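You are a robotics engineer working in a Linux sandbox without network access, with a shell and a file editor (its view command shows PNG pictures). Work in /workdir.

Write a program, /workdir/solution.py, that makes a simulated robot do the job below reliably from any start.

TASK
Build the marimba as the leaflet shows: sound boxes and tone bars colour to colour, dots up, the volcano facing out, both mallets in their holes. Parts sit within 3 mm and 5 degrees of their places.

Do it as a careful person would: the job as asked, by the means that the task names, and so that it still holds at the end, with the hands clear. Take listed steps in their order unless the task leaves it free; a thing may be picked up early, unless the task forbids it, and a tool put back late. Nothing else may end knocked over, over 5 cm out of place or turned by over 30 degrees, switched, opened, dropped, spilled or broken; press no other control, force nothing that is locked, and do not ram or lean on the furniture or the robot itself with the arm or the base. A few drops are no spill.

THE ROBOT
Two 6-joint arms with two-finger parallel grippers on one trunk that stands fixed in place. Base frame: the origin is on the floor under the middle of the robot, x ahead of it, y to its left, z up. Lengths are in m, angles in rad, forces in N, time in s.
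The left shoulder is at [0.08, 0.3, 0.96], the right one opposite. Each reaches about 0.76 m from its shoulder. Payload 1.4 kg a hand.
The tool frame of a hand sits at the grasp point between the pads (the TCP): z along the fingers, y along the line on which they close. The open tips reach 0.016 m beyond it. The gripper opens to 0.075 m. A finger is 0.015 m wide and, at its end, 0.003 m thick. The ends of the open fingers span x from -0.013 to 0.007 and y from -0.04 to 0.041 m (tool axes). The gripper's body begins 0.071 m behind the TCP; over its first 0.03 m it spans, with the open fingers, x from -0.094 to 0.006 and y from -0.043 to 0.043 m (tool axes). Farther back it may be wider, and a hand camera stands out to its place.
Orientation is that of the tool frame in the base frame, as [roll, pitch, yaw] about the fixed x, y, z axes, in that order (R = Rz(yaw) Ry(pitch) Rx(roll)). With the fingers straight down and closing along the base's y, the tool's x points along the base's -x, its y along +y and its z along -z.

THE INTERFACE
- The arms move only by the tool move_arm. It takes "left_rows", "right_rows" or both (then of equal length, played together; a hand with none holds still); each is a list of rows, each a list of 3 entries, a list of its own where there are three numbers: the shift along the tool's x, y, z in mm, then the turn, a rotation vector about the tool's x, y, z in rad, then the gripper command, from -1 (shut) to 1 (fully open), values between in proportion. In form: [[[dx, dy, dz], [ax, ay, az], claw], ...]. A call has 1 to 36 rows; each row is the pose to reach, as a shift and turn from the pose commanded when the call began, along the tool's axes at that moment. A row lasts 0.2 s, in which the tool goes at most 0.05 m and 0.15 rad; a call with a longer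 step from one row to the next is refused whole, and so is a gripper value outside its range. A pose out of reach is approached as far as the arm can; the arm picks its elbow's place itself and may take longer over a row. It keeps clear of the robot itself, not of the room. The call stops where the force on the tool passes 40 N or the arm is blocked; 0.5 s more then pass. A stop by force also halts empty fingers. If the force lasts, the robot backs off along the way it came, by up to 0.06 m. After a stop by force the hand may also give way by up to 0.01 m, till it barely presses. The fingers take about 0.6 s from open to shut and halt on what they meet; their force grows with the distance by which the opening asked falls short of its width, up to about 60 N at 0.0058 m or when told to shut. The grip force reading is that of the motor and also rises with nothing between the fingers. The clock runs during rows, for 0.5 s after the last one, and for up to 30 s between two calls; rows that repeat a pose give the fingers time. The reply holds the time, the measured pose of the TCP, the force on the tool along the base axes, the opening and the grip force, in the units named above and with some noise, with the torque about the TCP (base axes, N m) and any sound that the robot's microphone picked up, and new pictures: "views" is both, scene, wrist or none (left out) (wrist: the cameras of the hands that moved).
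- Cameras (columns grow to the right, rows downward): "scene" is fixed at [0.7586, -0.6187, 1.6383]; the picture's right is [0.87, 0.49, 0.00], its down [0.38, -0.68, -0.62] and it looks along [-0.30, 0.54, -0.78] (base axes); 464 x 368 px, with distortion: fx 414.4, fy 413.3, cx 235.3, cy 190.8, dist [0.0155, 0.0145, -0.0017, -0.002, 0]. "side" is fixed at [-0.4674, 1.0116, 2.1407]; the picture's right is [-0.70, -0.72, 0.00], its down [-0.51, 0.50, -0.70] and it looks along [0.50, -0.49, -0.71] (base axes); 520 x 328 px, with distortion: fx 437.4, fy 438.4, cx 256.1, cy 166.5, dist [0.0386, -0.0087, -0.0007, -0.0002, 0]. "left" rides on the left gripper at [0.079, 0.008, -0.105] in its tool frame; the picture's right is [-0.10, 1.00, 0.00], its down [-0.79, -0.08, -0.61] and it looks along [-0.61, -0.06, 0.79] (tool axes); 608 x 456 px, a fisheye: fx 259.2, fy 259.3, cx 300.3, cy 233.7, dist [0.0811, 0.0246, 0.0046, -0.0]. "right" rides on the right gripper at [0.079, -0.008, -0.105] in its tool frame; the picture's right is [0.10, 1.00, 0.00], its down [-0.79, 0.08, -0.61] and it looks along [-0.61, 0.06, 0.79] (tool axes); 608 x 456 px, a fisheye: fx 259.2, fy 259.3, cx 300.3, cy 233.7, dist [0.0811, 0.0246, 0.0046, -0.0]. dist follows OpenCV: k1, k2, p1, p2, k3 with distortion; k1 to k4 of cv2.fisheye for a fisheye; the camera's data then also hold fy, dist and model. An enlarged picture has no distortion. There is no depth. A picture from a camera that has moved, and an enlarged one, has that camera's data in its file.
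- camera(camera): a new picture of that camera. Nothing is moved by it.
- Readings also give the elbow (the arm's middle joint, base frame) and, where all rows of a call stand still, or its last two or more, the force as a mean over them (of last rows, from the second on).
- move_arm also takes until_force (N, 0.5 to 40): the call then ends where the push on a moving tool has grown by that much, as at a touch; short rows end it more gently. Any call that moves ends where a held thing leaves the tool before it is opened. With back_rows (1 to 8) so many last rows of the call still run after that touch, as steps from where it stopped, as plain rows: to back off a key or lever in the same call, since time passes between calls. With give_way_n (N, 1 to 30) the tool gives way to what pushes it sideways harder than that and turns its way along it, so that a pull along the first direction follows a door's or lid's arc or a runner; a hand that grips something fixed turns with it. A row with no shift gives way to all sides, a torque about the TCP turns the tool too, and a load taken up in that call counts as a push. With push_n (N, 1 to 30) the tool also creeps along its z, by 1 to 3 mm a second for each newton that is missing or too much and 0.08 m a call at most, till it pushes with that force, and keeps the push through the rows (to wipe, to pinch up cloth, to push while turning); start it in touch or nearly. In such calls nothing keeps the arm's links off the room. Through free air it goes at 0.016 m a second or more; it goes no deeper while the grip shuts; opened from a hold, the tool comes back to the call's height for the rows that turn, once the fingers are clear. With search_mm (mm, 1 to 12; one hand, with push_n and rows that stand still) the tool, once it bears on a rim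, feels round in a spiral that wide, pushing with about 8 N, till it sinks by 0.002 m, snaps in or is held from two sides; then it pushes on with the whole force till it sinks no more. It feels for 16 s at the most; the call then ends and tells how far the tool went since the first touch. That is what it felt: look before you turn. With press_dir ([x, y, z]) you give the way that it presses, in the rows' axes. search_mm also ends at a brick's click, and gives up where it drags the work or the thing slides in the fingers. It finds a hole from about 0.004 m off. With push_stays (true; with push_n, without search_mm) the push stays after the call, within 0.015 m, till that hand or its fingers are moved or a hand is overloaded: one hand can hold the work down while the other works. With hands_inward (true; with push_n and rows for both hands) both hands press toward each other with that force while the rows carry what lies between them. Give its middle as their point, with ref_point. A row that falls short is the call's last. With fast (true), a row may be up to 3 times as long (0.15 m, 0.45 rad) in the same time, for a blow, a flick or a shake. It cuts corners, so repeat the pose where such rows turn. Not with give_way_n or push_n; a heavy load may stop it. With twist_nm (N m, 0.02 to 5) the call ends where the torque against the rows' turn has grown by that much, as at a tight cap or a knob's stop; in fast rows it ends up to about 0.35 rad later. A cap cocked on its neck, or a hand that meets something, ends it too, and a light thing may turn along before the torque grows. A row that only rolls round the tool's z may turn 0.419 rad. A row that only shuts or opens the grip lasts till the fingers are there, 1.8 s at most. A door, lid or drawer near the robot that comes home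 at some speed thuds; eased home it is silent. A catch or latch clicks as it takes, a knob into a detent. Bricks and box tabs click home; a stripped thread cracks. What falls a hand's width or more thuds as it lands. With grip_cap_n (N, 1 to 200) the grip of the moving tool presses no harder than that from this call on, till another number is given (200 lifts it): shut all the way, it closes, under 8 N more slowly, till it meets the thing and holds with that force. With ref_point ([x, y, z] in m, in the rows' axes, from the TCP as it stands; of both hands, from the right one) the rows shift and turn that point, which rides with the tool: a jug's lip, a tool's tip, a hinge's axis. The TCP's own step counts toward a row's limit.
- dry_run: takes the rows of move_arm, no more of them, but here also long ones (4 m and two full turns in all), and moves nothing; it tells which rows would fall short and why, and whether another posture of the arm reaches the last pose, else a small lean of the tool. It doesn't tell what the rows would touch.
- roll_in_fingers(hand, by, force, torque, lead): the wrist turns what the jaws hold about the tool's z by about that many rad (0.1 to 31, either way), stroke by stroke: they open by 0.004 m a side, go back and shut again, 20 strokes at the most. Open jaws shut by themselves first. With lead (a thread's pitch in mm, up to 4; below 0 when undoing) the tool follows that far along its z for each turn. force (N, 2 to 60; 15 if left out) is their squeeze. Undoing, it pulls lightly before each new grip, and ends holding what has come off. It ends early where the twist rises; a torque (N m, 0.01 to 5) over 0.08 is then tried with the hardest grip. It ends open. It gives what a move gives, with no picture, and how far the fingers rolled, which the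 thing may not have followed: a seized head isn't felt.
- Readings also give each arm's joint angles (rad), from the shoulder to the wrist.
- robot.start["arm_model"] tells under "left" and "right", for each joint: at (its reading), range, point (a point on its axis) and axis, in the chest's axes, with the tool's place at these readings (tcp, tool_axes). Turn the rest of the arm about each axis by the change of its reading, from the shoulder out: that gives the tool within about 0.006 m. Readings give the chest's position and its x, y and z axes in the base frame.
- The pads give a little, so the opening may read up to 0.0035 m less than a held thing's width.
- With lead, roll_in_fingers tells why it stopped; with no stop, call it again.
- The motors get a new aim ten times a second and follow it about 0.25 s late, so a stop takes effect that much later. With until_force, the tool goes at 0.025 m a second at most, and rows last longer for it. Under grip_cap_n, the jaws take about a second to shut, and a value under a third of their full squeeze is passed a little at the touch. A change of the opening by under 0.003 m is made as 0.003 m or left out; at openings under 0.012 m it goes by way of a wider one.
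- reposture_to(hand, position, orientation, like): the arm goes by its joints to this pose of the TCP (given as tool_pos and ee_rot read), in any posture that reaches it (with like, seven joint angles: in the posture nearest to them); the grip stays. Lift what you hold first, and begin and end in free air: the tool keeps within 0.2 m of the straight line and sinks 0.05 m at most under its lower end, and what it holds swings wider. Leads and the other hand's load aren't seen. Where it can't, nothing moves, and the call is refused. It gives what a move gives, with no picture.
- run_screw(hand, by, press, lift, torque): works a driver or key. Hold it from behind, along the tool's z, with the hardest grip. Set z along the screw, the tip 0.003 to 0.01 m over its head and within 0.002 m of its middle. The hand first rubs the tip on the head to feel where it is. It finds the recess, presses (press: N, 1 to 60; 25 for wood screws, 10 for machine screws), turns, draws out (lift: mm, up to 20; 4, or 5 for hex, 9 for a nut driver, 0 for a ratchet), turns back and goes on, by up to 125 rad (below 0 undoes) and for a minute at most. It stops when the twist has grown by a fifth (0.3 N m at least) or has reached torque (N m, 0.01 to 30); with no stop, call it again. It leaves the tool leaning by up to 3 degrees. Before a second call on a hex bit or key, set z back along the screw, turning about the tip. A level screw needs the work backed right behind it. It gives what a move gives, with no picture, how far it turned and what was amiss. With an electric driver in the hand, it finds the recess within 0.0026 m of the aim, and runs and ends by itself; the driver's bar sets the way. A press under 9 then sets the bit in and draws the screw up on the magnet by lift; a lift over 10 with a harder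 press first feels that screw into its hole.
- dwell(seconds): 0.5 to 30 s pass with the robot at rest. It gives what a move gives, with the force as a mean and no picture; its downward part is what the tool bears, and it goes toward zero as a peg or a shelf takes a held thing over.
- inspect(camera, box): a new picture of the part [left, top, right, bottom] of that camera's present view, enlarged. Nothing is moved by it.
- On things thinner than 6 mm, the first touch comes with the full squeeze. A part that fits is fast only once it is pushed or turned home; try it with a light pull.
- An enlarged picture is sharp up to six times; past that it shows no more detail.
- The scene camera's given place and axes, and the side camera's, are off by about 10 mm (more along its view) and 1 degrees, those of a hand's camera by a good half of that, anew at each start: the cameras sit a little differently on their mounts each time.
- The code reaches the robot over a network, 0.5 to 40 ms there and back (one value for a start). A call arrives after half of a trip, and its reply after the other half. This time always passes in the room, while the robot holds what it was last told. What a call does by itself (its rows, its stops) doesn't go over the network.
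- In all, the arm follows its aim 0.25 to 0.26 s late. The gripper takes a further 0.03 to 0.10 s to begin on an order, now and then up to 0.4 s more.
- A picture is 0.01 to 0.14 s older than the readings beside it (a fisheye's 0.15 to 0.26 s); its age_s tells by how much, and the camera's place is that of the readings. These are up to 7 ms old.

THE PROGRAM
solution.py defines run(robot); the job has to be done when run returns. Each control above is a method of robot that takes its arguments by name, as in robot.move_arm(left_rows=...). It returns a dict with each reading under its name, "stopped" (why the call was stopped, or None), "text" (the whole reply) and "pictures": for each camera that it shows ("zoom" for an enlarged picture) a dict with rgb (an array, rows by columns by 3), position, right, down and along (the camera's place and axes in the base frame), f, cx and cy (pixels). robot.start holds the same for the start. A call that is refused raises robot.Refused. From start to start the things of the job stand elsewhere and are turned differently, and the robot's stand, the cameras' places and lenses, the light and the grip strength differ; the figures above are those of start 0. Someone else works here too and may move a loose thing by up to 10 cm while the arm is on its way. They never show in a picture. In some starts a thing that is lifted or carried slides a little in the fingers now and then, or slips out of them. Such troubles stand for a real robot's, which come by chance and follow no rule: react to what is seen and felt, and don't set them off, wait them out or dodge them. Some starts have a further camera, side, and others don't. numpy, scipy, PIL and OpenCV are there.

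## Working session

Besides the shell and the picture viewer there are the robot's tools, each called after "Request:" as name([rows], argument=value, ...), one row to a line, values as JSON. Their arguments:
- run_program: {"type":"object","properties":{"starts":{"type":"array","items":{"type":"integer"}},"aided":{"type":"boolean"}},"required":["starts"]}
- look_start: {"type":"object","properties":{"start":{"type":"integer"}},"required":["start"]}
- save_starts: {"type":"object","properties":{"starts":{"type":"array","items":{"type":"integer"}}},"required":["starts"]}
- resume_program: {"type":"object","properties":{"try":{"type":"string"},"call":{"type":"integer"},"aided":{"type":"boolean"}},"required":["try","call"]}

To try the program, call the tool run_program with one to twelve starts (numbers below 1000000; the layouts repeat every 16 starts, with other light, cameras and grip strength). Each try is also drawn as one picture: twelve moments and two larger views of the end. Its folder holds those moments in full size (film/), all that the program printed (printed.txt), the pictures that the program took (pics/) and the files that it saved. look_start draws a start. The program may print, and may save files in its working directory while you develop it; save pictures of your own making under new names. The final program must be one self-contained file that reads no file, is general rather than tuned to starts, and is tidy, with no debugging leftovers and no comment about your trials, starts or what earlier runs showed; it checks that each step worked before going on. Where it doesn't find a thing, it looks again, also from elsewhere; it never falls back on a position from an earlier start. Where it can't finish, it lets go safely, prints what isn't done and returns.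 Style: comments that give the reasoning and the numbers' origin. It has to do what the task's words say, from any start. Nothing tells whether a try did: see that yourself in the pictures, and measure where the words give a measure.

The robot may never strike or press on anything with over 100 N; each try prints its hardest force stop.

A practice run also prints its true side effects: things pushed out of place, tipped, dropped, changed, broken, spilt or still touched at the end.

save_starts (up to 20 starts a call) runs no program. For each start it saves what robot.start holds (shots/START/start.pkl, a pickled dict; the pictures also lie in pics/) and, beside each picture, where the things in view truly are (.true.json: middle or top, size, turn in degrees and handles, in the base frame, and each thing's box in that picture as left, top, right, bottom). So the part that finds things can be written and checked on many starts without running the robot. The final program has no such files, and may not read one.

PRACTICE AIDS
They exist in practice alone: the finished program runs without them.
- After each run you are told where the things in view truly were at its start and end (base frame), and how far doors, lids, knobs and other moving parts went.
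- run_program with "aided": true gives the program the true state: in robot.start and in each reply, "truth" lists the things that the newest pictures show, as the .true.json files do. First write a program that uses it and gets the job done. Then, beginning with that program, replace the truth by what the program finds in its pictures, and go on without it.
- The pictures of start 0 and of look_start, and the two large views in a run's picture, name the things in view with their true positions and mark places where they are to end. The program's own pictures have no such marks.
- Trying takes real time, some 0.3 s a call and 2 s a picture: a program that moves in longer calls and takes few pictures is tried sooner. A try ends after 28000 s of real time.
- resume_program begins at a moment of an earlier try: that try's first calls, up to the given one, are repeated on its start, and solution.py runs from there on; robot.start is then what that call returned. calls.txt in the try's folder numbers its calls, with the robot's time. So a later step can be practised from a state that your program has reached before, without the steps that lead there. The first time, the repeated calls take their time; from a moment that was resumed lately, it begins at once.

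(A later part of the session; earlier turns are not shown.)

```bash
cd /workdir; cat src/i_hands.py
```

```text
# ======================================================================================
# What the hands do: take a part, and put it somewhere
# ======================================================================================

# How much wider than a part the jaws may be to take it, and to let it go.
TAKING_SLACKS, LEAVING_SLACKS = MM * np.array([5, 8, 12, 18]), MM * np.array([4, 6, 9, 12])
FINGERTIPS = MM * np.array([[0, -15, 9], [0, 15, 9]])
EMPTY_JAWS = 3 * MM        # the thinnest parts are 8 mm, and the pads give by up to 3.5 mm
HOVER, LEANS = 6 * MM, np.array([0, -0.15, 0.15, -0.3, 0.3])


def tool_of(stop):
    return stop.pose @ stop.grasp.T[0] @ stop.grasp.lean[0]


def along(way, distance):
    return shift(way.direction * distance)


def stops_to_take(world, arm, thing, grasps, other=None):
    space = world.space(arm, [thing], other)
    return Stops(space, thing.shape, thing.T[None], grasps, TAKING_SLACKS, lifts=not world.holder(thing))


def take(world, thing, stop):
    TRACE('do', 'rake', thing, stop)
    world.park(world.other(stop.arm))
    stop = reach_round(world, thing, stop)
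    stop.arm.glide(along(stop.loaded_way, stop.loaded_way.length) @ tool_of(stop), 0.012)
    check_hold(world, stop.arm)


def reach_round(world, thing, stop):
    """Come in by the stop's way, looking afresh at each halt, and close the jaws."""
    arm, way, world.attempt = stop.arm, stop.empty_way, (thing, stop.grasp.T[0])
    world.travel(arm, arm.solve(along(way, way.length) @ tool_of(stop))[0], stop.opening)
    world.look(arm, [thing])
    planned, stop = stop, stops_to_take(world, arm, thing, stop.grasp).best()
    if not stop or thing.away_from(planned.pose) > 15 * MM:
        world.attempt = None
        raise Setback(f"from close by the {thing.name} lies otherwise")
    if stop.empty_way.direction @ way.direction < 0.99:
        world.travel(arm, arm.solve(along(stop.empty_way, stop.empty_way.length) @ tool_of(stop))[0], stop.opening)
    way = stop.empty_way
    top, hover = along(way, way.length) @ tool_of(stop), along(way, min(way.narrow + HOVER, way.length))
    try:
        if gap(arm.tool, hover @ tool_of(stop))[0] > 15 * MM:
            arm.glide(hover @ tool_of(stop), opening=stop.opening)
            world.look(arm, [thing])
            stop = stop._replace(pose=thing.T)
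        tool = tool_of(stop)
        if stop.room < 0.7 * ROOMY:
            # Up to where narrower jaws would just meet the part, the hand is steered as finely as it can be.
            backs = np.arange(0, way.length, MM)
            hands = hand_blocks(shift(np.outer(backs, way.direction)) @ tool, stop.grasp.width[0] - 4 * MM)
            entry = along(way, backs[(clearance(hands, solid([thing]), MM) > 0).argmax()] - 3 * MM) @ tool
            arm.glide(arm.before_dip(entry, FINGERTIPS, HOVER + 2 * MM), opening=stop.opening)
            arm.line_up(entry, FINGERTIPS, HOVER + 2 * MM)
            arm.dip(entry, FINGERTIPS)
        else:
            arm.settle(along(way, (arm.tool - tool)[:3, 3] @ way.direction) @ tool, FINGERTIPS, 2 * MM, way.direction)
        arm.glide(tool, opening=stop.opening)
        miss = arm.settle(tool, FINGERTIPS, 1.5 * MM, tries=2)
        TRACE('reached', arm, thing, stop, miss)
        if miss > 5 * MM:
            raise Setback(f"the fingers don't get round the {thing.name}")
        close_on(world, arm, thing, stop)
    except Setback:
        thing.doubt = 4 * MM
        world.suspects.add(thing.name)
        arm.grip(stop.opening)
        arm.glide(top)
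        raise
    return stop


def close_on(world, arm, thing, stop):
    """The pads bring the part into line, so it can differ from the plan only in their plane.
    They give a little, and a part that has yet to turn into line reads wider."""
    width, leaning = stop.grasp.width[0], gap(np.eye(4), stop.grasp.lean[0])[1]
    off = twist_between(np.eye(4), inv(arm.tool) @ tool_of(stop)) * [1, 0, 1, 0, 1, 0]
    arm.grip(0)
    TRACE('closed', arm, thing, width)
    if not -4 * MM < arm.width - width < 2.5 * MM + 0.03 * leaning:
        raise Setback(f"the jaws don't hold the {thing.name} as planned")
    world.other(arm).held = None if world.holder(thing) else world.other(arm).held
    arm.held, arm.hold, thing.doubt = thing, twist_pose(off) @ inv(stop.grasp.T[0]), 2 * MM
    arm.carry_along()
    world.seated.discard(thing.name)


def check_hold(world, arm, also=(), close_up=None):
    if arm.width < EMPTY_JAWS:
        raise Setback(f"the {arm.held.name} slipped out of the fingers")
    world.look(arm, [arm.held, *also], close_up)


def present_grasp(arm):
    return Grasps(inv(arm.hold)[None], [arm.width + 1.5 * MM], [0.0])


Berth = collections.namedtuple("Berth", "poses drops entry")


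def berth_of(name):
    """Where a part may be let go, in the frame's axes: at its seat or so little above that it only slides home.
    `entry` is how far above the seat it enters what guides it."""
    turns = np.array([0, np.pi])
    if name in BOX_NAMES:
        entry, drops = box_length(BOX_NAMES.index(name)) - 20, np.array([3, 8, 15, 24, 34])
    elif name in BAR_NAMES:
        entry, drops = PIN_TOP - RAIL, np.array([2, 6, 10])
    elif name in MALLET_NAMES:
        entry, drops, turns = DECK - MALLET_FOOT, np.array([4, 16, 30]), np.arange(0, 360, 20) * DEG
    else:
        entry, drops, turns = DECK - SILL, np.array([3, 12, 24]), np.zeros(1)
    drop, turn = grid(drops * MM, turns).T
    return Berth(shift(np.outer(drop, UP)) @ SEATS[name] @ pose(rz(turn)), drop, entry * MM)


def stops_to_put(world, arm, thing, grasps, other=None):
    space, berth = world.space(arm, [thing], other), berth_of(thing.name)
    return Stops(space, thing.shape, world["frame"].T @ berth.poses, grasps, LEAVING_SLACKS, berth.drops / 0.02)


def put(world, arm):
    """Bring the held part over its seat, line it up by sight, lower it and let go."""
    thing, frame, berth, world.attempt = arm.held, world["frame"], berth_of(arm.held.name), (arm.held, inv(arm.hold))
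    world.park(world.other(arm))

    def plan():
        stop = stops_to_put(world, arm, thing, present_grasp(arm)).best()
        if not stop:
            raise Setback(f"the {thing.name} can't be put in as it lies in the hand")
        chosen = np.abs(frame.T @ berth.poses - stop.pose).sum((1, 2)).argmin()
        return stop, berth.poses[chosen], berth.entry - berth.drops[chosen]

    def tool_over(height):
        return shift(height * UP) @ frame.T @ goal @ inv(arm.hold)

    stop, goal, entry = plan()
    world.travel(arm, arm.solve(tool_over(stop.loaded_way.length))[0])
    check_hold(world, arm, [frame])
    stop, goal, entry = plan()
    if gap(arm.tool, tool_over(stop.loaded_way.length))[0] > 20 * MM:
        world.travel(arm, arm.solve(tool_over(stop.loaded_way.length))[0])
    corners = carry(goal, thing.shape.hull)
    foot = thing.shape.hull[corners[:, 2] < corners[:, 2].min() + 0.5 * MM]
    foot = foot.mean(0) + 0.6 * (foot - foot.mean(0))
    for attempt in range(4):
        arm.glide(tool_over(entry + HOVER + 2 * MM))
        for _ in range(3):
            check_hold(world, arm, [frame], spot(thing.T, foot.mean(0)))
            before, miss = arm.tool, arm.line_up(tool_over(entry), carry(arm.hold, foot), HOVER)
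            TRACE('lined', arm, thing, miss, gap(arm.tool, before)[0])
            if gap(arm.tool, before)[0] < 1.5 * MM:
                break
        arm.dip(tool_over(entry), carry(arm.hold, foot), min(entry, 1.3 * HOVER))
        arm.glide(tool_over(0))
        check_hold(world, arm, [frame], thing.centre)
        off = carry(inv(frame.T) @ thing.T, foot) - carry(goal, foot)
        TRACE('lowered', arm, thing, off)
        if off[:, 2].max() < min(entry / 2, 12 * MM) and norm(off[:, :2]).max() < 5 * MM:
            break
    else:
        arm.glide(tool_over(stop.loaded_way.length))
        raise Setback(f"the {thing.name} won't go in")
    arm.grip(stop.opening)
    arm.held, thing.T, thing.doubt, frame.doubt = None, shift(-(berth.entry - entry) * UP) @ frame.T @ goal, 2 * MM, MM
    arm.glide(along(stop.empty_way, stop.empty_way.length) @ arm.tool, 0.01)
    world.look(arm, [thing, frame], thing.centre)
    TRACE('put', thing, frame.T @ SEATS[thing.name])
    if not world.is_home(thing.name):
        raise Setback(f"the {thing.name} hasn't gone home")
    world.seated.add(thing.name)


def lay_down(world, arm):
    """Lay the held part where the table is clear and it is easy to take again: on its flattest side, a bar dot up."""
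    thing, shape, grasp, space = arm.held, arm.held.shape, present_grasp(arm), world.space(arm, other=HOME)
    world.park(world.other(arm))
    lying = np.array([Rotation.align_vectors([-UP], [side])[0].as_matrix() for side in shape.sides])
    places = grid(np.arange(space.edge + 0.09, 0.62, 0.03), -arm.side * np.arange(0, 0.58, 0.03), [0])
    poses = pose((rz(np.arange(12) * 30 * DEG)[:, None] @ lying).reshape(-1, 3, 3), places[:, None]).reshape(-1, 4, 4)
    poses = poses @ shift(-shape.middle)
    poses[:, 2, 3] += TABLE_TOP - carry(poses, shape.hull)[..., 2].min(1)
    poses = poses[arm.solve(shift(0.02 * UP) @ poses @ grasp.T)[1] > 0]
    room, (x, y, z) = clearance(blocks_at(shape.blocks, poses), space.fixed, 0.05), spot(poses, shape.middle).T
    prices = (5 * (1 - room / 0.05) ** 2 + np.hypot(x - 0.4, np.abs(y) - 0.4) / 0.2 + (z - TABLE_TOP) / 0.004
              + (shape in BARS) * 2 * (1 - poses[:, 2, 2]))
    for drop in MM * np.array([2, 12, 25, 45]):
        stop = Stops(space, shape, shift(drop * UP) @ poses[room > 0.01], grasp, TAKING_SLACKS, prices[room > 0.01]).best()
        if stop:
            break
    else:
        raise Setback(f"there is no room to lay the {thing.name} down")
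    world.travel(arm, arm.solve(along(stop.loaded_way, stop.loaded_way.length) @ tool_of(stop))[0])
    arm.glide(tool_of(stop))
    arm.grip(stop.opening)
    arm.held, thing.T, thing.doubt = None, shift(-drop * UP) @ stop.pose, 4 * MM + drop / 4
    arm.glide(along(stop.empty_way, stop.empty_way.length) @ arm.tool, 0.01)
    world.look(arm, [thing], thing.centre)


# ---- from hand to hand

Meeting = collections.namedtuple("Meeting", "giver q grasp cost")


@functools.cache
def offers(side):
    """Poses of the tool that an arm holds with ease in the space over the table that both arms reach."""
    rng, count = np.random.default_rng(0), 60000
    T = pose(Rotation.random(count, rng).as_matrix(), rng.uniform((0.25, -0.14, 0.88), (0.5, 0.14, 1.1), (count, 3)))
    q = joints_for(side, T)
    return T[(np.minimum(q - LOWEST, HIGHEST - q).min(-1) > 0.1) & (T[:, 2, 2] < 0)]


def crowding(grasp, others):
    """A price for how near two hands, their jaws a little open, come to each other on one part."""
    room = clearance(hand_blocks(others.T, others.width + 14 * MM), hand_blocks(grasp.T[0], grasp.width[0] + 10 * MM),
                     0.016, PADS[:HAND_BLOCKS])
    return np.where(room > 4 * MM, 2 * (1 - room / 0.016) ** 2, np.inf)


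def meeting(world, giver, thing, given, taken):
    """Where an arm can hold out a part so that the other can take it, and both can draw back; low, in case it drops."""
    arms, tools = (giver, world.other(giver)), offers(giver.side)
    tools = np.array([tools, tools @ inv(given.T[0]) @ taken.T[0]])
    tools = tools[:, (arms[1].solve(tools[1])[1] > 0.04) & (tools[1, :, 2, 2] < 0.05)]
    solved = [arm.solve(np.array([own, own @ shift((0, 0, -0.05)), shift(0.025 * UP) @ own])) for arm, own in zip(arms, tools)]
    cost = (tools[0, :, 2, 3] - 0.88) / 0.2 + sum(np.where(margin.min(0) > 0.03, strain(q, margin).mean(0), np.inf) for q, margin in solved)
    order = np.argsort(cost)[:min(np.isfinite(cost).sum(), 60)]
    if not len(order):
        return None
    (q, p), widths = (q[:2, order] for q, _ in solved), (given.width[0] + 10 * MM, taken.width[0] + 14 * MM)
    spaces = [world.space(arm, [thing], HOME) for arm in arms]
    room = [space.room(k, width, 0.03) for space, own, width in zip(spaces, (q, p), widths) for k in own]
    room.append(spaces[0].load_room(q[0], (thing.shape, inv(given.T[0]))) * 2)
    blocks = [arm_blocks(arm, own[0], width) for arm, own, width in zip(arms, (q, p), widths)]
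    room += [clearance(own[:, HAND_BLOCKS:], other, 0.03, PADS[HAND_BLOCKS:]) for own, other in (blocks, blocks[::-1])]
    room = np.min(room, 0)
    cost = np.where(room > 0.012, cost[order] + (1 - room / 0.03) ** 2, np.inf)
    return Meeting(giver, q[0, cost.argmin()], taken, cost.min()) if np.isfinite(cost.min()) else None


def hand_over(world, plan):
    giver, taker, thing = plan.giver, world.other(plan.giver), plan.giver.held
    world.attempt = thing, plan.grasp.T[0]
    world.park(taker)
    world.travel(giver, plan.q)
    check_hold(world, giver)
    stop, opening = stops_to_take(world, taker, thing, plan.grasp).best(), giver.width + 12 * MM
    if not stop:
        raise Setback(f"the {taker.name} hand can't get at the {thing.name}")
    thing.doubt = 3 * MM
    reach_round(world, thing, stop)
    giver.grip(opening)
    way = world.space(giver, [thing]).way_out(giver.tool, opening, also=solid([thing]))
    giver.glide(along(way, way.length) @ giver.tool if way else giver.tool @ shift((0, 0, -0.04)), 0.01)
    world.park(giver)
    check_hold(world, taker)
```

```bash
cd /workdir; cat src/g_world.py
```

```text
# ======================================================================================
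# The world as the program knows it
# ======================================================================================

BAR_NAMES, BOX_NAMES = [f"{colour} bar" for colour in COLOURS], [f"{colour} box" for colour in COLOURS]
MALLET_NAMES = ["first mallet", "second mallet"]
# Each loose part with the paint that gives it away. The plainest colours come first, since a part
# that is found no longer misleads the search for the others.
PARTS = {names[k]: (shapes[k], COLOURS[k]) for names, shapes in ((BOX_NAMES, BOXES), (BAR_NAMES, BARS))
         for k in (3, 4, 5, 6, 7, 2, 0, 1)}
PARTS.update({"panel": (PANEL, "pine"), **{name: (MALLET, "head") for name in MALLET_NAMES}})

# Where each part belongs, in the frame's axes. A collar rests on the deck and a bar on the rails.
SEATS = {name: seat(slot_x(k), 0, DECK + 20 - box_length(k) / 2) for k, name in enumerate(BOX_NAMES)}
SEATS["panel"] = seat(0, -81.3, SILL + 33.5)
SEATS.update({name: seat(slot_x(k), 0, RAIL + 7.7) for k, name in enumerate(BAR_NAMES)})
SEATS.update({name: seat(222, y, MALLET_FOOT) for name, y in zip(MALLET_NAMES, (32, -32))})

# Joint angles, the same for either arm: out of the way at the side, and a round of outlooks that
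# keep the hand above everything and between them show the arm's half of the table from all sides.
HOME = np.array([-0.9, -0.1, 1.6, 1.4, 1.57, 0])
OUTLOOKS = np.array([[-0.05, 0.04, 1.73, 1.22, 1.99, -0.78], [-0.21, 0.33, 1.3, 1.11, 1.53, -1.38],
                     [0.06, 0.38, 1.2, 1.22, 1.34, -1.66], [0.42, 0.62, 1.1, 0.91, 1.89, -1.96],
                     [0.72, 0.49, 1.23, 1.44, 2.0, -1.96], [0.88, 0.2, 1.57, 1.3, 1.79, -1.96],
                     [0.08, -0.22, 1.97, 0.93, 1.31, -0.48], [0.32, -0.16, 1.86, 1.04, 1.19, 1.1],
                     [-0.54, -0.18, 2.07, 1.44, 0.95, 0.67]])
PAST_FINGERS = [110, 45, 490, 300]      # the part of a hand camera's picture that the hand leaves free
WORK_AREA = np.array([[0.13, -0.66], [0.87, 0.66]])
GOOD_MATCH = 0.5                        # right poses reach 0.6 to 0.9, wrong ones stay under 0.4


def table_gains(views):
    """Gains for a camera's red, green and blue that make the bare table mid grey."""
    colours = []
    for view in views:
        pixels = grid(*(np.arange(4, side - 4, 8) for side in view.size))
        rays = view.rays(pixels)
        x, y, _ = (view.eye + rays * ((TABLE_TOP - view.eye[2]) / np.minimum(rays[:, 2:], -1e-3))).T
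        bare = (x > 0.3) & (x < 0.85) & (np.abs(y) < 0.6) & (trace(view.eye, rays, view.riders + view.others)[1] < 0)
        colours.append(view.raw[tuple(pixels[bare].astype(int).T[::-1])])
    colours = np.vstack(colours).astype(float)
    colours = colours[(colours.min(1) > 0.62 * colours.max(1)) & (colours[:, 1] > 60)]
    shadow, paper = np.percentile(colours[:, 1], (30, 75))
    return PAINTS["table"] / np.median(colours[(colours[:, 1] >= shadow) & (colours[:, 1] <= paper)], 0)


def places_within(low, high):
    """Points at which a coloured patch of a part may be: on the table, in the rack or on the frame."""
    low, high = np.maximum(low, WORK_AREA[0]), np.minimum(high, WORK_AREA[1])
    heights = TABLE_TOP + MM * np.array([12, 27, 45, 65, 85, 105, 125, 145, 165, 185])
    return grid(np.arange(low[0], high[0], 0.009), np.arange(low[1], high[1], 0.009), heights)


class World:
    """The frame's first found pose defines the base frame; the arms' error models take up the rest."""

    def __init__(self, robot):
        self.robot = robot
        self.arms = {name: Arm(robot, name) for name in ("left", "right")}
        self.things = {"trunk": Thing("trunk", TRUNK, np.eye(4)), "table": Thing("table", TABLE, shift((0.14, 0, TABLE_TOP)))}
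        self.gains, self.mounts = {}, {}        # each camera's white balance, and the fixed ones' true poses
        self.seated, self.suspects = set(), set()
        self.attempt, self.failures = None, []  # a thing, and the tool's pose in its axes: now, and where that went wrong

    def __getitem__(self, name):
        return self.things[name]

    @property
    def scene(self):
        return list(self.things.values())

    def other(self, arm):
        return self.arms["left" if arm.name == "right" else "right"]

    def holder(self, thing):
        return next((arm for arm in self.arms.values() if arm.held is thing), None)

    def group(self, thing):
        """A thing, and those that go along when it slides: what is fitted to it or stands in it."""
        if thing.name == "frame":
            return [thing] + [self[name] for name in self.seated]
        riders = [other for other in self.scene if other.name in PARTS and not self.holder(other) and thing.name in ("rack", "stand")]
        return [thing] + [other for other in riders if other.centre[2] > TABLE_TOP + 0.033
                          and (np.abs(spot(inv(thing.T), other.centre)) < thing.shape.high - 0.012)[:2].all()]

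    def slide(self, thing, T):
        change = T @ inv(thing.T)
        change = pose(rz(heading(change)), change[:3, 3])       # made exact, or rounding errors would feed on themselves
        for member in self.group(thing):
            member.T = change @ member.T

    @contextlib.contextmanager
    def supposing(self, thing, T):
        before = [(member, member.T) for member in self.group(thing)]
        self.slide(thing, T)
        yield
        for member, T in before:
            member.T = T

    def is_home(self, name):
        """Whether a part sits in its seat, to within what the task allows."""
        if name not in self.things or self.holder(self[name]):
            return False
        thing, home = self[name], self["frame"].T @ SEATS[name]
        R = home[:3, :3].T @ thing.T[:3, :3]
        along = 1 if name in MALLET_NAMES else R[0, 0] if name == "panel" else abs(R[0, 0])
        return norm(thing.centre - spot(home, thing.shape.middle)) < 3 * MM and min(along, R[2, 2]) > np.cos(5 * DEG)

    def shunning(self, thing, tools):
        """A price for poses of the tool, in a thing's axes, that are like those that failed on it."""
        unlike = [norm(traits(tools) - traits(tool)) for failed, tool in self.failures if failed.name == thing.name]
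        return sum((1.5 * np.exp(-far ** 2 / 4) for far in unlike), np.zeros(len(tools)))

    def space(self, arm, without=(), other=None):
        """What is in an arm's way; `other` is a posture to reckon the other arm in."""
        mate = self.other(arm)
        links = mate.links(mate.q if other is None else other, mate.width)
        for link in links if mate.held and other is None else ():
            link.T = mate.held.T @ inv(mate.tool @ mate.hold) @ link.T     # the hand is where its load was seen
        things = [thing for thing in self.scene if thing is not arm.held and thing not in without]
        return Space(arm, things + links, self["table"].T[0, 3])

    def travel(self, arm, q, opening=None, rest=1):
        opening = arm.opening if opening is None else opening
        arm.follow(Route(self.space(arm), arm.q, q, arm.width if arm.held else opening, arm.load).rows(), opening, rest)

    def back_out(self, arm):
        """Leave a tight place by the best straight way."""
        space = self.space(arm)
        room = min(space.room(arm.q[None], arm.width)[0], space.load_room(arm.q[None], arm.load)[0] if arm.held else 1)
        way = room < 2 * MM and space.way_out(arm.tool, arm.width, arm.load)
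        if way:
            arm.glide(shift(way.direction * way.length) @ arm.tool)

    def park(self, arm):
        if np.abs(arm.q - HOME).max() > 0.1:
            self.travel(arm, HOME)

    # ---- pictures

    def picture(self, camera, box):
        reply = self.robot.inspect(camera=camera, box=[int(side) for side in box])
        postures = {name: (arm.motors, arm.lash, arm.width) for name, arm in self.arms.items()}
        view = View(reply["pictures"]["zoom"], camera, postures, self.gains.get(camera, 1))
        view.T = self.mounts.get(camera, view.T)
        return self.put_arms(view)

    def put_arms(self, view):
        """Tell a view where the robot's links were when it was taken."""
        view.riders, view.others = [], []
        for name, (motors, lash, width) in view.postures.items():
            arm = self.arms[name]
            links = arm.links(motors + arm.give(motors, lash, arm.errors), width)
            if name == view.camera:
                view.T, view.riders = links[2].T @ arm.lens, links[:3]
            else:
                view.others += links
        return view

    def freedom_of(self, view, on_hand=False):
        basis = self.arms[view.camera].expect(view, on_hand)
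        freedom = Freedom([self.put_arms(view)], view.T)
        freedom.basis, freedom.members = basis, [view] if on_hand else freedom.members
        return freedom

    def tiles(self, camera):
        """The work area as a fixed camera sees it, in pictures about half a metre wide."""
        whole = View(self.robot.start["pictures"][camera])
        corners = whole.project(grid((0.17, 0.87), (-0.6, 0.6), (TABLE_TOP, TABLE_TOP + 0.06)))[0]
        low, high = np.maximum(corners.min(0), 0), np.minimum(corners.max(0), whole.size)
        counts = np.maximum(np.round((high - low) * norm(whole.eye - [0.5, 0, TABLE_TOP]) / (0.5 * whole.f)), 1)
        step = (high - low) / counts
        return [self.picture(camera, np.r_[np.maximum(low + k * step - 6, 0), np.minimum(low + (k + 1) * step + 6, whole.size)])
                for k in grid(*map(np.arange, counts))]

    def close_ups(self, point, reach=0.12):
        """Pictures of a place by those fixed cameras that have a clear sight of some of it."""
        views, links = [], [link for arm in self.arms.values() for link in arm.links(arm.q, arm.width)]
        for camera, T in self.mounts.items():
            whole, points = View(self.robot.start["pictures"][camera]), point + grid(*[(-0.04, 0, 0.04)] * 2, [0])
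            whole.T = T
            (pixel, depth), sight = whole.project(point), points - whole.eye
            if whole.holds(pixel, 10) and (trace(whole.eye, unit(sight), links)[0] > norm(sight)).mean() > 0.3:
                half = max(reach * whole.f / depth, whole.size[0] / 12)
                views.append(self.picture(camera, np.r_[np.maximum(pixel - half, 0), np.minimum(pixel + half, whole.size)]))
        return views

    def survey(self):
        """Pictures of the whole table, by the fixed cameras and from the arms' outlooks. A low hand rises first."""
        for arm in self.arms.values():
            if arm.tool[2, 3] < 1:
                rise = shift(np.outer(np.linspace(0, 1.02 - arm.tool[2, 3], 6)[1:], UP)) @ arm.tool
                arm.follow(np.clip(arm.solve(rise)[0], arm.lowest, arm.highest))
        for arm in self.arms.values():
            self.park(arm)
        views = [view for camera in ("scene", "side") if camera in self.robot.start["pictures"] for view in self.tiles(camera)]
        for arm in self.arms.values():
            for q in OUTLOOKS:
                self.travel(arm, q, FULL_OPENING)
                views.append(self.picture(arm.name, PAST_FINGERS))
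            self.park(arm)
        return views

    # ---- the first look round

    def take_stock(self, views):
        """Find the frame, calibrate the cameras on it, then find everything else."""
        cameras = {view.camera: [other for other in views if other.camera == view.camera] for view in views}
        for camera, own in cameras.items():
            self.gains[camera] = table_gains(own)
            for view in own:
                view.balance(self.gains[camera])
        self.find_frame(cameras)
        views = []
        for camera, own in cameras.items():
            views += self.calibrate(self.arms[camera], own) if camera in self.arms else self.register(own)
        for view in views:
            if view.camera not in self.arms:
                self.put_arms(view)
        self["trunk"].T = shift(np.mean([arm.errors[BASE][:3] for arm in self.arms.values()], 0))
        self.find_furniture(views)
        self.find_parts(PARTS, views, places_within(*WORK_AREA))
        for arm in self.arms.values():
            for view in cameras[arm.name][::3]:
                self.find_fingers(arm, view)
        return views

    def find_frame(self, cameras):
        """Colours from all sides place it roughly. Then single pictures, each fitted to the edges by
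        itself since no camera's pose is known well yet, vote on which end is which and where it is."""
        evidence, frame = Evidence(sum(cameras.values(), []), self.scene), Thing("frame", FRAME, None)
        poses = flat_poses(np.arange(0.3, 0.8, 0.025), np.arange(-0.35, 0.36, 0.025), np.arange(0, 360, 9) * DEG)
        guesses = np.array(flat_guesses(evidence, FRAME, poses, 6, 0.015))
        frame.T = guess = guesses[evidence.score(FRAME, guesses, 1000)[0].argmax()]
        self.things["frame"], votes = frame, []
        voters = [view for camera, own in cameras.items() for view in self.by_frame_seen(own)[:3 if camera in self.arms else 1]]
        for frame.T in (guess, guess @ shift(FRAME.middle) @ HALF_TURN @ shift(-FRAME.middle)):
            votes.append([])
            for view in voters:
                eye, freedom = view.T, Freedom([view], shift(frame.centre), 0.014, (0.03, 0.03, 0.045))
                fit_roughly([view], [frame], self.scene, [freedom], 1500, 10)
                fit([view], [frame], self.scene, [freedom])
                agreement, count = match([view], frame, self.scene)
                if agreement > GOOD_MATCH and count > 80:
                    votes[-1].append((agreement - GOOD_MATCH, eye @ inv(view.T) @ frame.T))
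                view.T = eye
                self.put_arms(view)
        votes = max(votes, key=lambda votes: sum(weight for weight, _ in votes))
        if not votes:
            raise Setback("the frame isn't in sight")
        mean = sum(weight * T for weight, T in votes)
        frame.T = flat_poses(*mean[:2, 3:] / mean[3, 3], [heading(mean)])[0]

    def by_frame_seen(self, views):
        return sorted(views, key=lambda view: -(~Edges(view, [self["frame"]], self.scene).plain).sum())

    def register(self, views):
        """Correct a fixed camera's pose (given to about 10 mm and 1 degree) by the frame's edges."""
        frame, freedom = self["frame"], Freedom(views, views[0].T, 0.012, 0.018)
        fit_roughly(views, [frame], self.scene, [freedom], 1500, 10)
        fit(views, [frame], self.scene, [freedom])
        if match(views, frame, self.scene)[0] < GOOD_MATCH + 0.05:
            return []
        self.mounts[views[0].camera] = views[0].T
        return views

    def calibrate(self, arm, views):
        """Learn an arm's errors from its pictures of the frame, those that show the most of it first."""
        frame, left = self["frame"], self.by_frame_seen(views)
        for view in left + left:
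            if view in left:
< truncated lines 272-302 >
...p.argmax(np.bincount(line, gain >= 0, len(xs)) > np.bincount(line, None, len(xs)) / 3)]
        facing_robot = np.arange(-135, -44, 7.5) * DEG
        for name, shape, step, poses in (
                ("leaflet", LEAFLET, 0.015, flat_poses(np.arange(0.5, 0.95, 0.03), np.arange(-0.6, 0.6, 0.03), facing_robot)),
                ("rack", RACK, 0.01, flat_poses(np.arange(0.17, 0.6, 0.015), np.arange(-0.3, 0.3, 0.03), facing_robot))):
            evidence, thing = Evidence(views, self.scene), Thing(name, shape, None)
            if choose(thing, flat_guesses(evidence, shape, poses, 3, step), views, evidence, self.scene, True)[0] > 0:
                self.things[name] = thing

    def find_parts(self, names, views, places):
        """Seek loose parts, with more guesses each round for those that are still missing."""
        before = {name: [self.things.pop(name).T] for name in names if name in self.things}
        places = places[places[:, 0] > self["table"].T[0, 3]]
        if "leaflet" in self.things:
            places = places[LEAFLET.depth_inside(carry(inv(self["leaflet"].T), places)) < -0.02]
        for count in (2, 4, 8, 16) if before else (2, 4, 8):
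            for name in [name for name in names if name not in self.things]:
                # A bar whose dot isn't found may lie on it.
                shape, paint = PARTS[name][0], PAINT["bar" if count == 16 and name in BAR_NAMES else PARTS[name][1]]
                if name == "panel" and name not in before:
                    self.find_stand(views, places, count)
                evidence, thing = Evidence(views, self.scene), Thing(name, shape, None)
                guesses = before.get(name, []) + self.usual_poses(name) + loose_guesses(evidence, shape, paint, places, count)
                guesses = [thing.T for thing.T in guesses if evidence.lead(thing, paint) > -0.3]
                gain, agreement = choose(thing, guesses, views, evidence, self.scene)
                TRACE('part', count, name, gain, agreement, thing, guesses and evidence.lead(thing, paint))
                if gain > 0 and agreement > GOOD_MATCH - 0.02 * (min(count, 8) - 4) and evidence.lead(thing, paint) > 0:
                    self.things[name] = thing
        for name in names:
            if name in self.things:
                polish(self[name], views, self.scene)
        return [name for name in names if name not in self.things]

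    def usual_poses(self, name):
        """A part may be in its seat, in the stand, or in one of the rack's slots or end holes."""
        poses = [self["frame"].T @ SEATS[name]]
        if name == "panel" and "stand" in self.things:
            poses += [self["stand"].T @ IN_STAND, self["stand"].T @ IN_STAND @ HALF_TURN]
        if name in MALLET_NAMES and "rack" in self.things:
            poses += [self["rack"].T @ seat(x, 0, 8) for x in (-222, 222)]
        if name in BOX_NAMES and "rack" in self.things:
            poses += [self["rack"].T @ seat(x, 0, 8 + box_length(BOX_NAMES.index(name)) / 2) for x in range(-175, 200, 50)]
        return poses

    def find_stand(self, views, places, count):
        """The stand is plain wood, so it is sought together with the panel in it."""
        scene = [thing for thing in self.scene if thing.name != "stand"]
        evidence, both = Evidence(views, scene), Thing("stand", STANDING_PANEL, None)
        places, guesses = places[np.abs(places[:, 2] - TABLE_TOP - 0.05) < 0.025], []
        for place in evidence.spots(PAINT["pine"], places, count // 2) + evidence.spots(PAINT["cream"], places, count):
            poses = flat_poses(*(place[:2, None] + np.arange(-0.06, 0.061, 0.008)), np.arange(0, 180, 10) * DEG)
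            guesses += flat_guesses(evidence.near(place, 7), both.shape, poses, 1, 0.005)
        gain, agreement = choose(both, guesses + [T @ HALF_TURN for T in guesses], views, evidence, scene, True)
        TRACE('part', count, 'stand', gain, agreement, both, 0)
        if gain > 0 and agreement > GOOD_MATCH:
            self.things["stand"] = Thing("stand", STAND, both.T)

    # ---- keeping track

    def leeway(self, thing, doubt, arm):
        """How a thing may have moved: in the plane of this arm's pads, flat on the table, or any way."""
        turn = doubt / min(thing.shape.radius, 0.15)
        if arm.held is thing:
            return Freedom([thing], thing.T @ inv(arm.hold) @ shift(PINCH), (doubt, 0.3 * MM, doubt), (0.008, turn, 0.008))
        level = lain_down(thing) if thing.name in PARTS else thing.T
        if level is not None and thing.away_from(level) < 0.1 * MM:
            return sliding(self.group(thing) if thing.name == "frame" else [thing], doubt, turn)
        return Freedom([thing], shift(thing.centre), doubt, turn)

    def look(self, arm, wanted=(), close_up=None):
        """A picture by an arm's camera (and close-ups of a place by the fixed ones) corrects the arm and all
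        that it shows, together. What doesn't fit becomes a suspect; for a wanted thing that is a setback."""
        views = [self.picture(arm.name, PAST_FINGERS)] + ([] if close_up is None else self.close_ups(close_up))
        eye, scene = self.freedom_of(views[0]), self.scene
        arm.carry_along()
        eye.members += [arm.held] if arm.held else []
        shown = [thing for thing in scene if thing.name not in ("table", "trunk", "leaflet")]
        counts = sum(np.bincount(Edges(view, shown, scene, 12).owner, minlength=len(scene)) for view in views)
        sought = [thing for thing in shown if thing in wanted
                  or counts[scene.index(thing)] > 8 and thing.name not in self.suspects]
        own = {thing: self.leeway(thing, thing.doubt, arm) for thing in sought if thing.name not in self.seated}
        freedoms = [eye, *own.values()] + [Freedom([view], shift(close_up), 1.2 * MM, 0.001) for view in views[1:]]
        if sought:
            fit_finely(views, sought, scene, freedoms, (8, 4), 400)
        for thing in (thing for thing in wanted if thing in own):
            agreement = match(views, thing, scene)[0]
            for doubt, enough in ((3 * MM, 0.75), (10 * MM, 0.55), (25 * MM, 0.4)):
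                if agreement < enough and (doubt < 20 * MM or thing is arm.held):
                    before = [(member, member.T) for member in own[thing].members]
                    fit(views, [thing], scene, [self.leeway(thing, doubt, arm)])
                    found = match(views, thing, scene)[0]
                    if found > agreement + 0.02 + 6 * doubt:
                        agreement = found
                    else:
                        for member, T in before:
                            member.T = T
            if agreement < 0.62 and thing.shape in BOXES and not self.holder(thing) and lain_down(thing) is not None:
                before, thing.T = thing.T, quarter_rolled(thing)
                if polish(thing, views, scene) < agreement + 0.12:
                    thing.T = before
        if sought:
            covariance = fit_finely(views, sought, scene, freedoms, (4, 2), 400)
            scores = dict(zip(sought, matches(views, sought, scene)))
            if arm.held:
                arm.hold = inv(views[0].riders[2].T) @ arm.held.T
            if sum((score - 0.4) * count for thing, (score, count) in scores.items() if thing is not arm.held) > 0:
                arm.learn(eye.moved, covariance[:6, :6])
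            for thing, (score, count) in scores.items():
                if thing.name not in self.seated and is_amiss(thing, score, count, views, scene, thing in wanted):
                    self.suspects.add(thing.name)
                elif count > 60:
                    self.suspects.discard(thing.name)
                    thing.doubt = max(thing.doubt / 2, 0.4 * MM if thing.name == "frame" else MM)
            arm.carry_along()
            TRACE('look', arm, views, sought, scores, eye, own, wanted)
        for thing in wanted:
            if thing.name in self.suspects:
                raise Setback(f"the {thing.name} isn't where it should be")
        return views

    def track(self, thing, views, reach):
        """Find a thing again that has slid to within `reach` of where it is believed to be."""
        group = self.group(thing)
        scene, lead = [other for other in self.scene if other not in group], max(group, key=lambda member: member.shape.radius)
        offsets, before = np.linspace(-1, 1, 9 + 4 * int(reach / 0.05)), lead.T
        x, y, turn = grid(offsets * reach, offsets * reach, offsets * min(1.5 * reach / lead.shape.radius, 1)).T
        poses = pose(rz(turn), lead.centre + np.c_[x, y, 0 * x]) @ shift(-lead.centre) @ before
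        evidence = Evidence(views, scene)
        choose(lead, [before] + flat_guesses(evidence, lead.shape, poses, 3, reach / len(offsets)), views, evidence, scene, True)
        for member in group:
            member.T, member.doubt = member.T if member is lead else lead.T @ inv(before) @ member.T, 3 * MM

    def lose(self, arm):
        """What has slipped out of a hand is taken to be on the table below it, until it is found."""
        thing, arm.held = arm.held, None
        thing.T = shift((TABLE_TOP + 0.01 - thing.centre[2]) * UP) @ thing.T
        self.suspects.add(thing.name)

    def find_in_hand(self, arm):
        """Seek a part that has slid far in the fingers: it can only have moved in the plane of the pads."""
        thing, tool = arm.held, arm.tool
        views = [self.picture(arm.name, PAST_FINGERS)] + self.close_ups(tool[:3, 3], 0.2)
        scene = [other for other in self.scene if other is not thing]
        evidence, offsets = Evidence(views, scene), np.linspace(-0.03, 0.03, 11)
        x, z, turn = grid(offsets, offsets, np.arange(-90, 91, 6) * DEG).T
        poses = tool @ shift(PINCH) @ pose(ry(turn), np.c_[x, 0 * x, z]) @ shift(-PINCH) @ arm.hold
        found = []
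        for thing.T in distinct(poses, evidence.score(thing.shape, poses, 100)[0], 4, thing.shape, 0.008):
            arm.hold = inv(tool) @ thing.T
            fit(views, [thing], self.scene, [self.leeway(thing, 5 * MM, arm)])
            found.append((match(views, thing, self.scene)[0], inv(tool) @ thing.T))
        agreement, arm.hold = max(found, key=lambda entry: entry[0])
        arm.carry_along()
        TRACE('in hand', thing.name, agreement)
        if agreement > GOOD_MATCH:
            self.suspects.discard(thing.name)
        return agreement > GOOD_MATCH

    def outlooks_on(self, places):
        """The free arms' outlooks that show some places best, three for each place."""
        options, chosen = [(arm, q) for arm in self.arms.values() if not arm.held for q in OUTLOOKS], set()
        fixed = [thing for thing in self.scene if thing.name not in self.suspects]
        for place in places:
            points, worth = place + grid(*[(-0.06, -0.02, 0.02, 0.06)] * 2, [0]), []
            for arm, q in options:
                lens = arm.tool_at(q) @ arm.lens
                sight = points - lens[:3, 3]
                ahead = unit(sight) @ lens[:3, :3] @ unit((0, -0.3, 1)) > 0.8
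                worth.append((ahead & (trace(lens[:3, 3], unit(sight), fixed)[0] > norm(sight) - 0.02)) @ (1 / norm(sight)))
            chosen |= set(np.argsort(worth)[-3:])
        return [options[k] for k in sorted(chosen)]

    def review(self, everywhere=False):
        """Look for the suspects from elsewhere: near where they were, or else all over the table."""
        names = [name for name in [*self.things, *PARTS] if name in self.suspects or name not in self.things]
        names = [name for name in dict.fromkeys(names) if not self.holder(self.things.get(name, self))]
        everywhere |= any(name not in self.things for name in names)
        places = [] if everywhere else [self[name].centre for name in names]
        places = [place if place[2] < TABLE_TOP + 0.16 else np.append(place[:2], TABLE_TOP + 0.05) for place in places]
        for arm in self.arms.values():
            self.park(arm)
        views = ([view for camera in self.mounts for view in self.tiles(camera)] if everywhere
                 else [view for place in places for view in self.close_ups(place, 0.2)])
        options = [(arm, q) for arm in self.arms.values() if not arm.held for q in OUTLOOKS]
        for arm, q in options if everywhere else self.outlooks_on(places):
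            self.park(self.other(arm))
            self.travel(arm, q, FULL_OPENING)
            views += self.look(arm)
        names += [name for name in self.suspects - set(names) if everywhere and not self.holder(self[name])]
        for name in names:
            if name not in PARTS:
                self.track(self[name], views, 0.11)
        self.seated -= set(names)
        near = [places_within(place[:2] - 0.17, place[:2] + 0.17) for place in places] or [places_within(*WORK_AREA)]
        missing = self.find_parts([name for name in PARTS if name in names], views, np.vstack(near))
        self.suspects -= set(names)
        self.seated |= {name for name in names if name in PARTS and self.is_home(name)}
        TRACE('reviewed', names, 'everywhere' if everywhere else 'near', 'missing', missing)
        if missing and not everywhere:
            self.review(True)
        elif missing:
            raise Setback(f"the {missing[0]} isn't in sight")

    def all_home(self):
        """A last look at the marimba from several sides. A part that fits the pictures far better somewhere
        other than in its seat no longer counts as fitted. The boxes, seen home before, are under the bars now."""
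        frame, views = self["frame"], []
        for arm, q in self.outlooks_on(carry(frame.T, [(x, 0, RAIL * MM) for x in (-0.13, 0.13)])):
            self.park(self.other(arm))
            self.travel(arm, q, FULL_OPENING)
            views += self.look(arm, [frame])
        for name in self.seated - set(BOX_NAMES):
            thing, before = self[name], self[name].T
            at_home = match(views, thing, self.scene)[0]
            agreement = polish(thing, views, self.scene)
            TRACE('final', name, round(at_home, 2), round(agreement, 2), self.is_home(name))
            if self.is_home(name) or agreement < at_home + 0.15:
                thing.T = before
            else:
                self.seated.discard(name)
        return len(self.seated) == len(PARTS) and not self.suspects


def is_amiss(thing, agreement, count, views, scene, wanted):
    """Edges fade in shadow and gloss, so where they agree poorly the colours have a say. A part in its
    true place gains 1 to 4 in log odds, and one that is gone loses as much."""
    if count < (25 if wanted else 50) or agreement > GOOD_MATCH + 0.05:
        return False
    total, seen = Evidence(views, [other for other in scene if other is not thing]).score(thing.shape, thing.T[None], 600)[:, 0]
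    TRACE('doubt', thing.name, agreement, count, total / (seen + 2))
    return agreement + 0.12 * total / (seen + 2) < (0.36 if wanted else 0.2)
```

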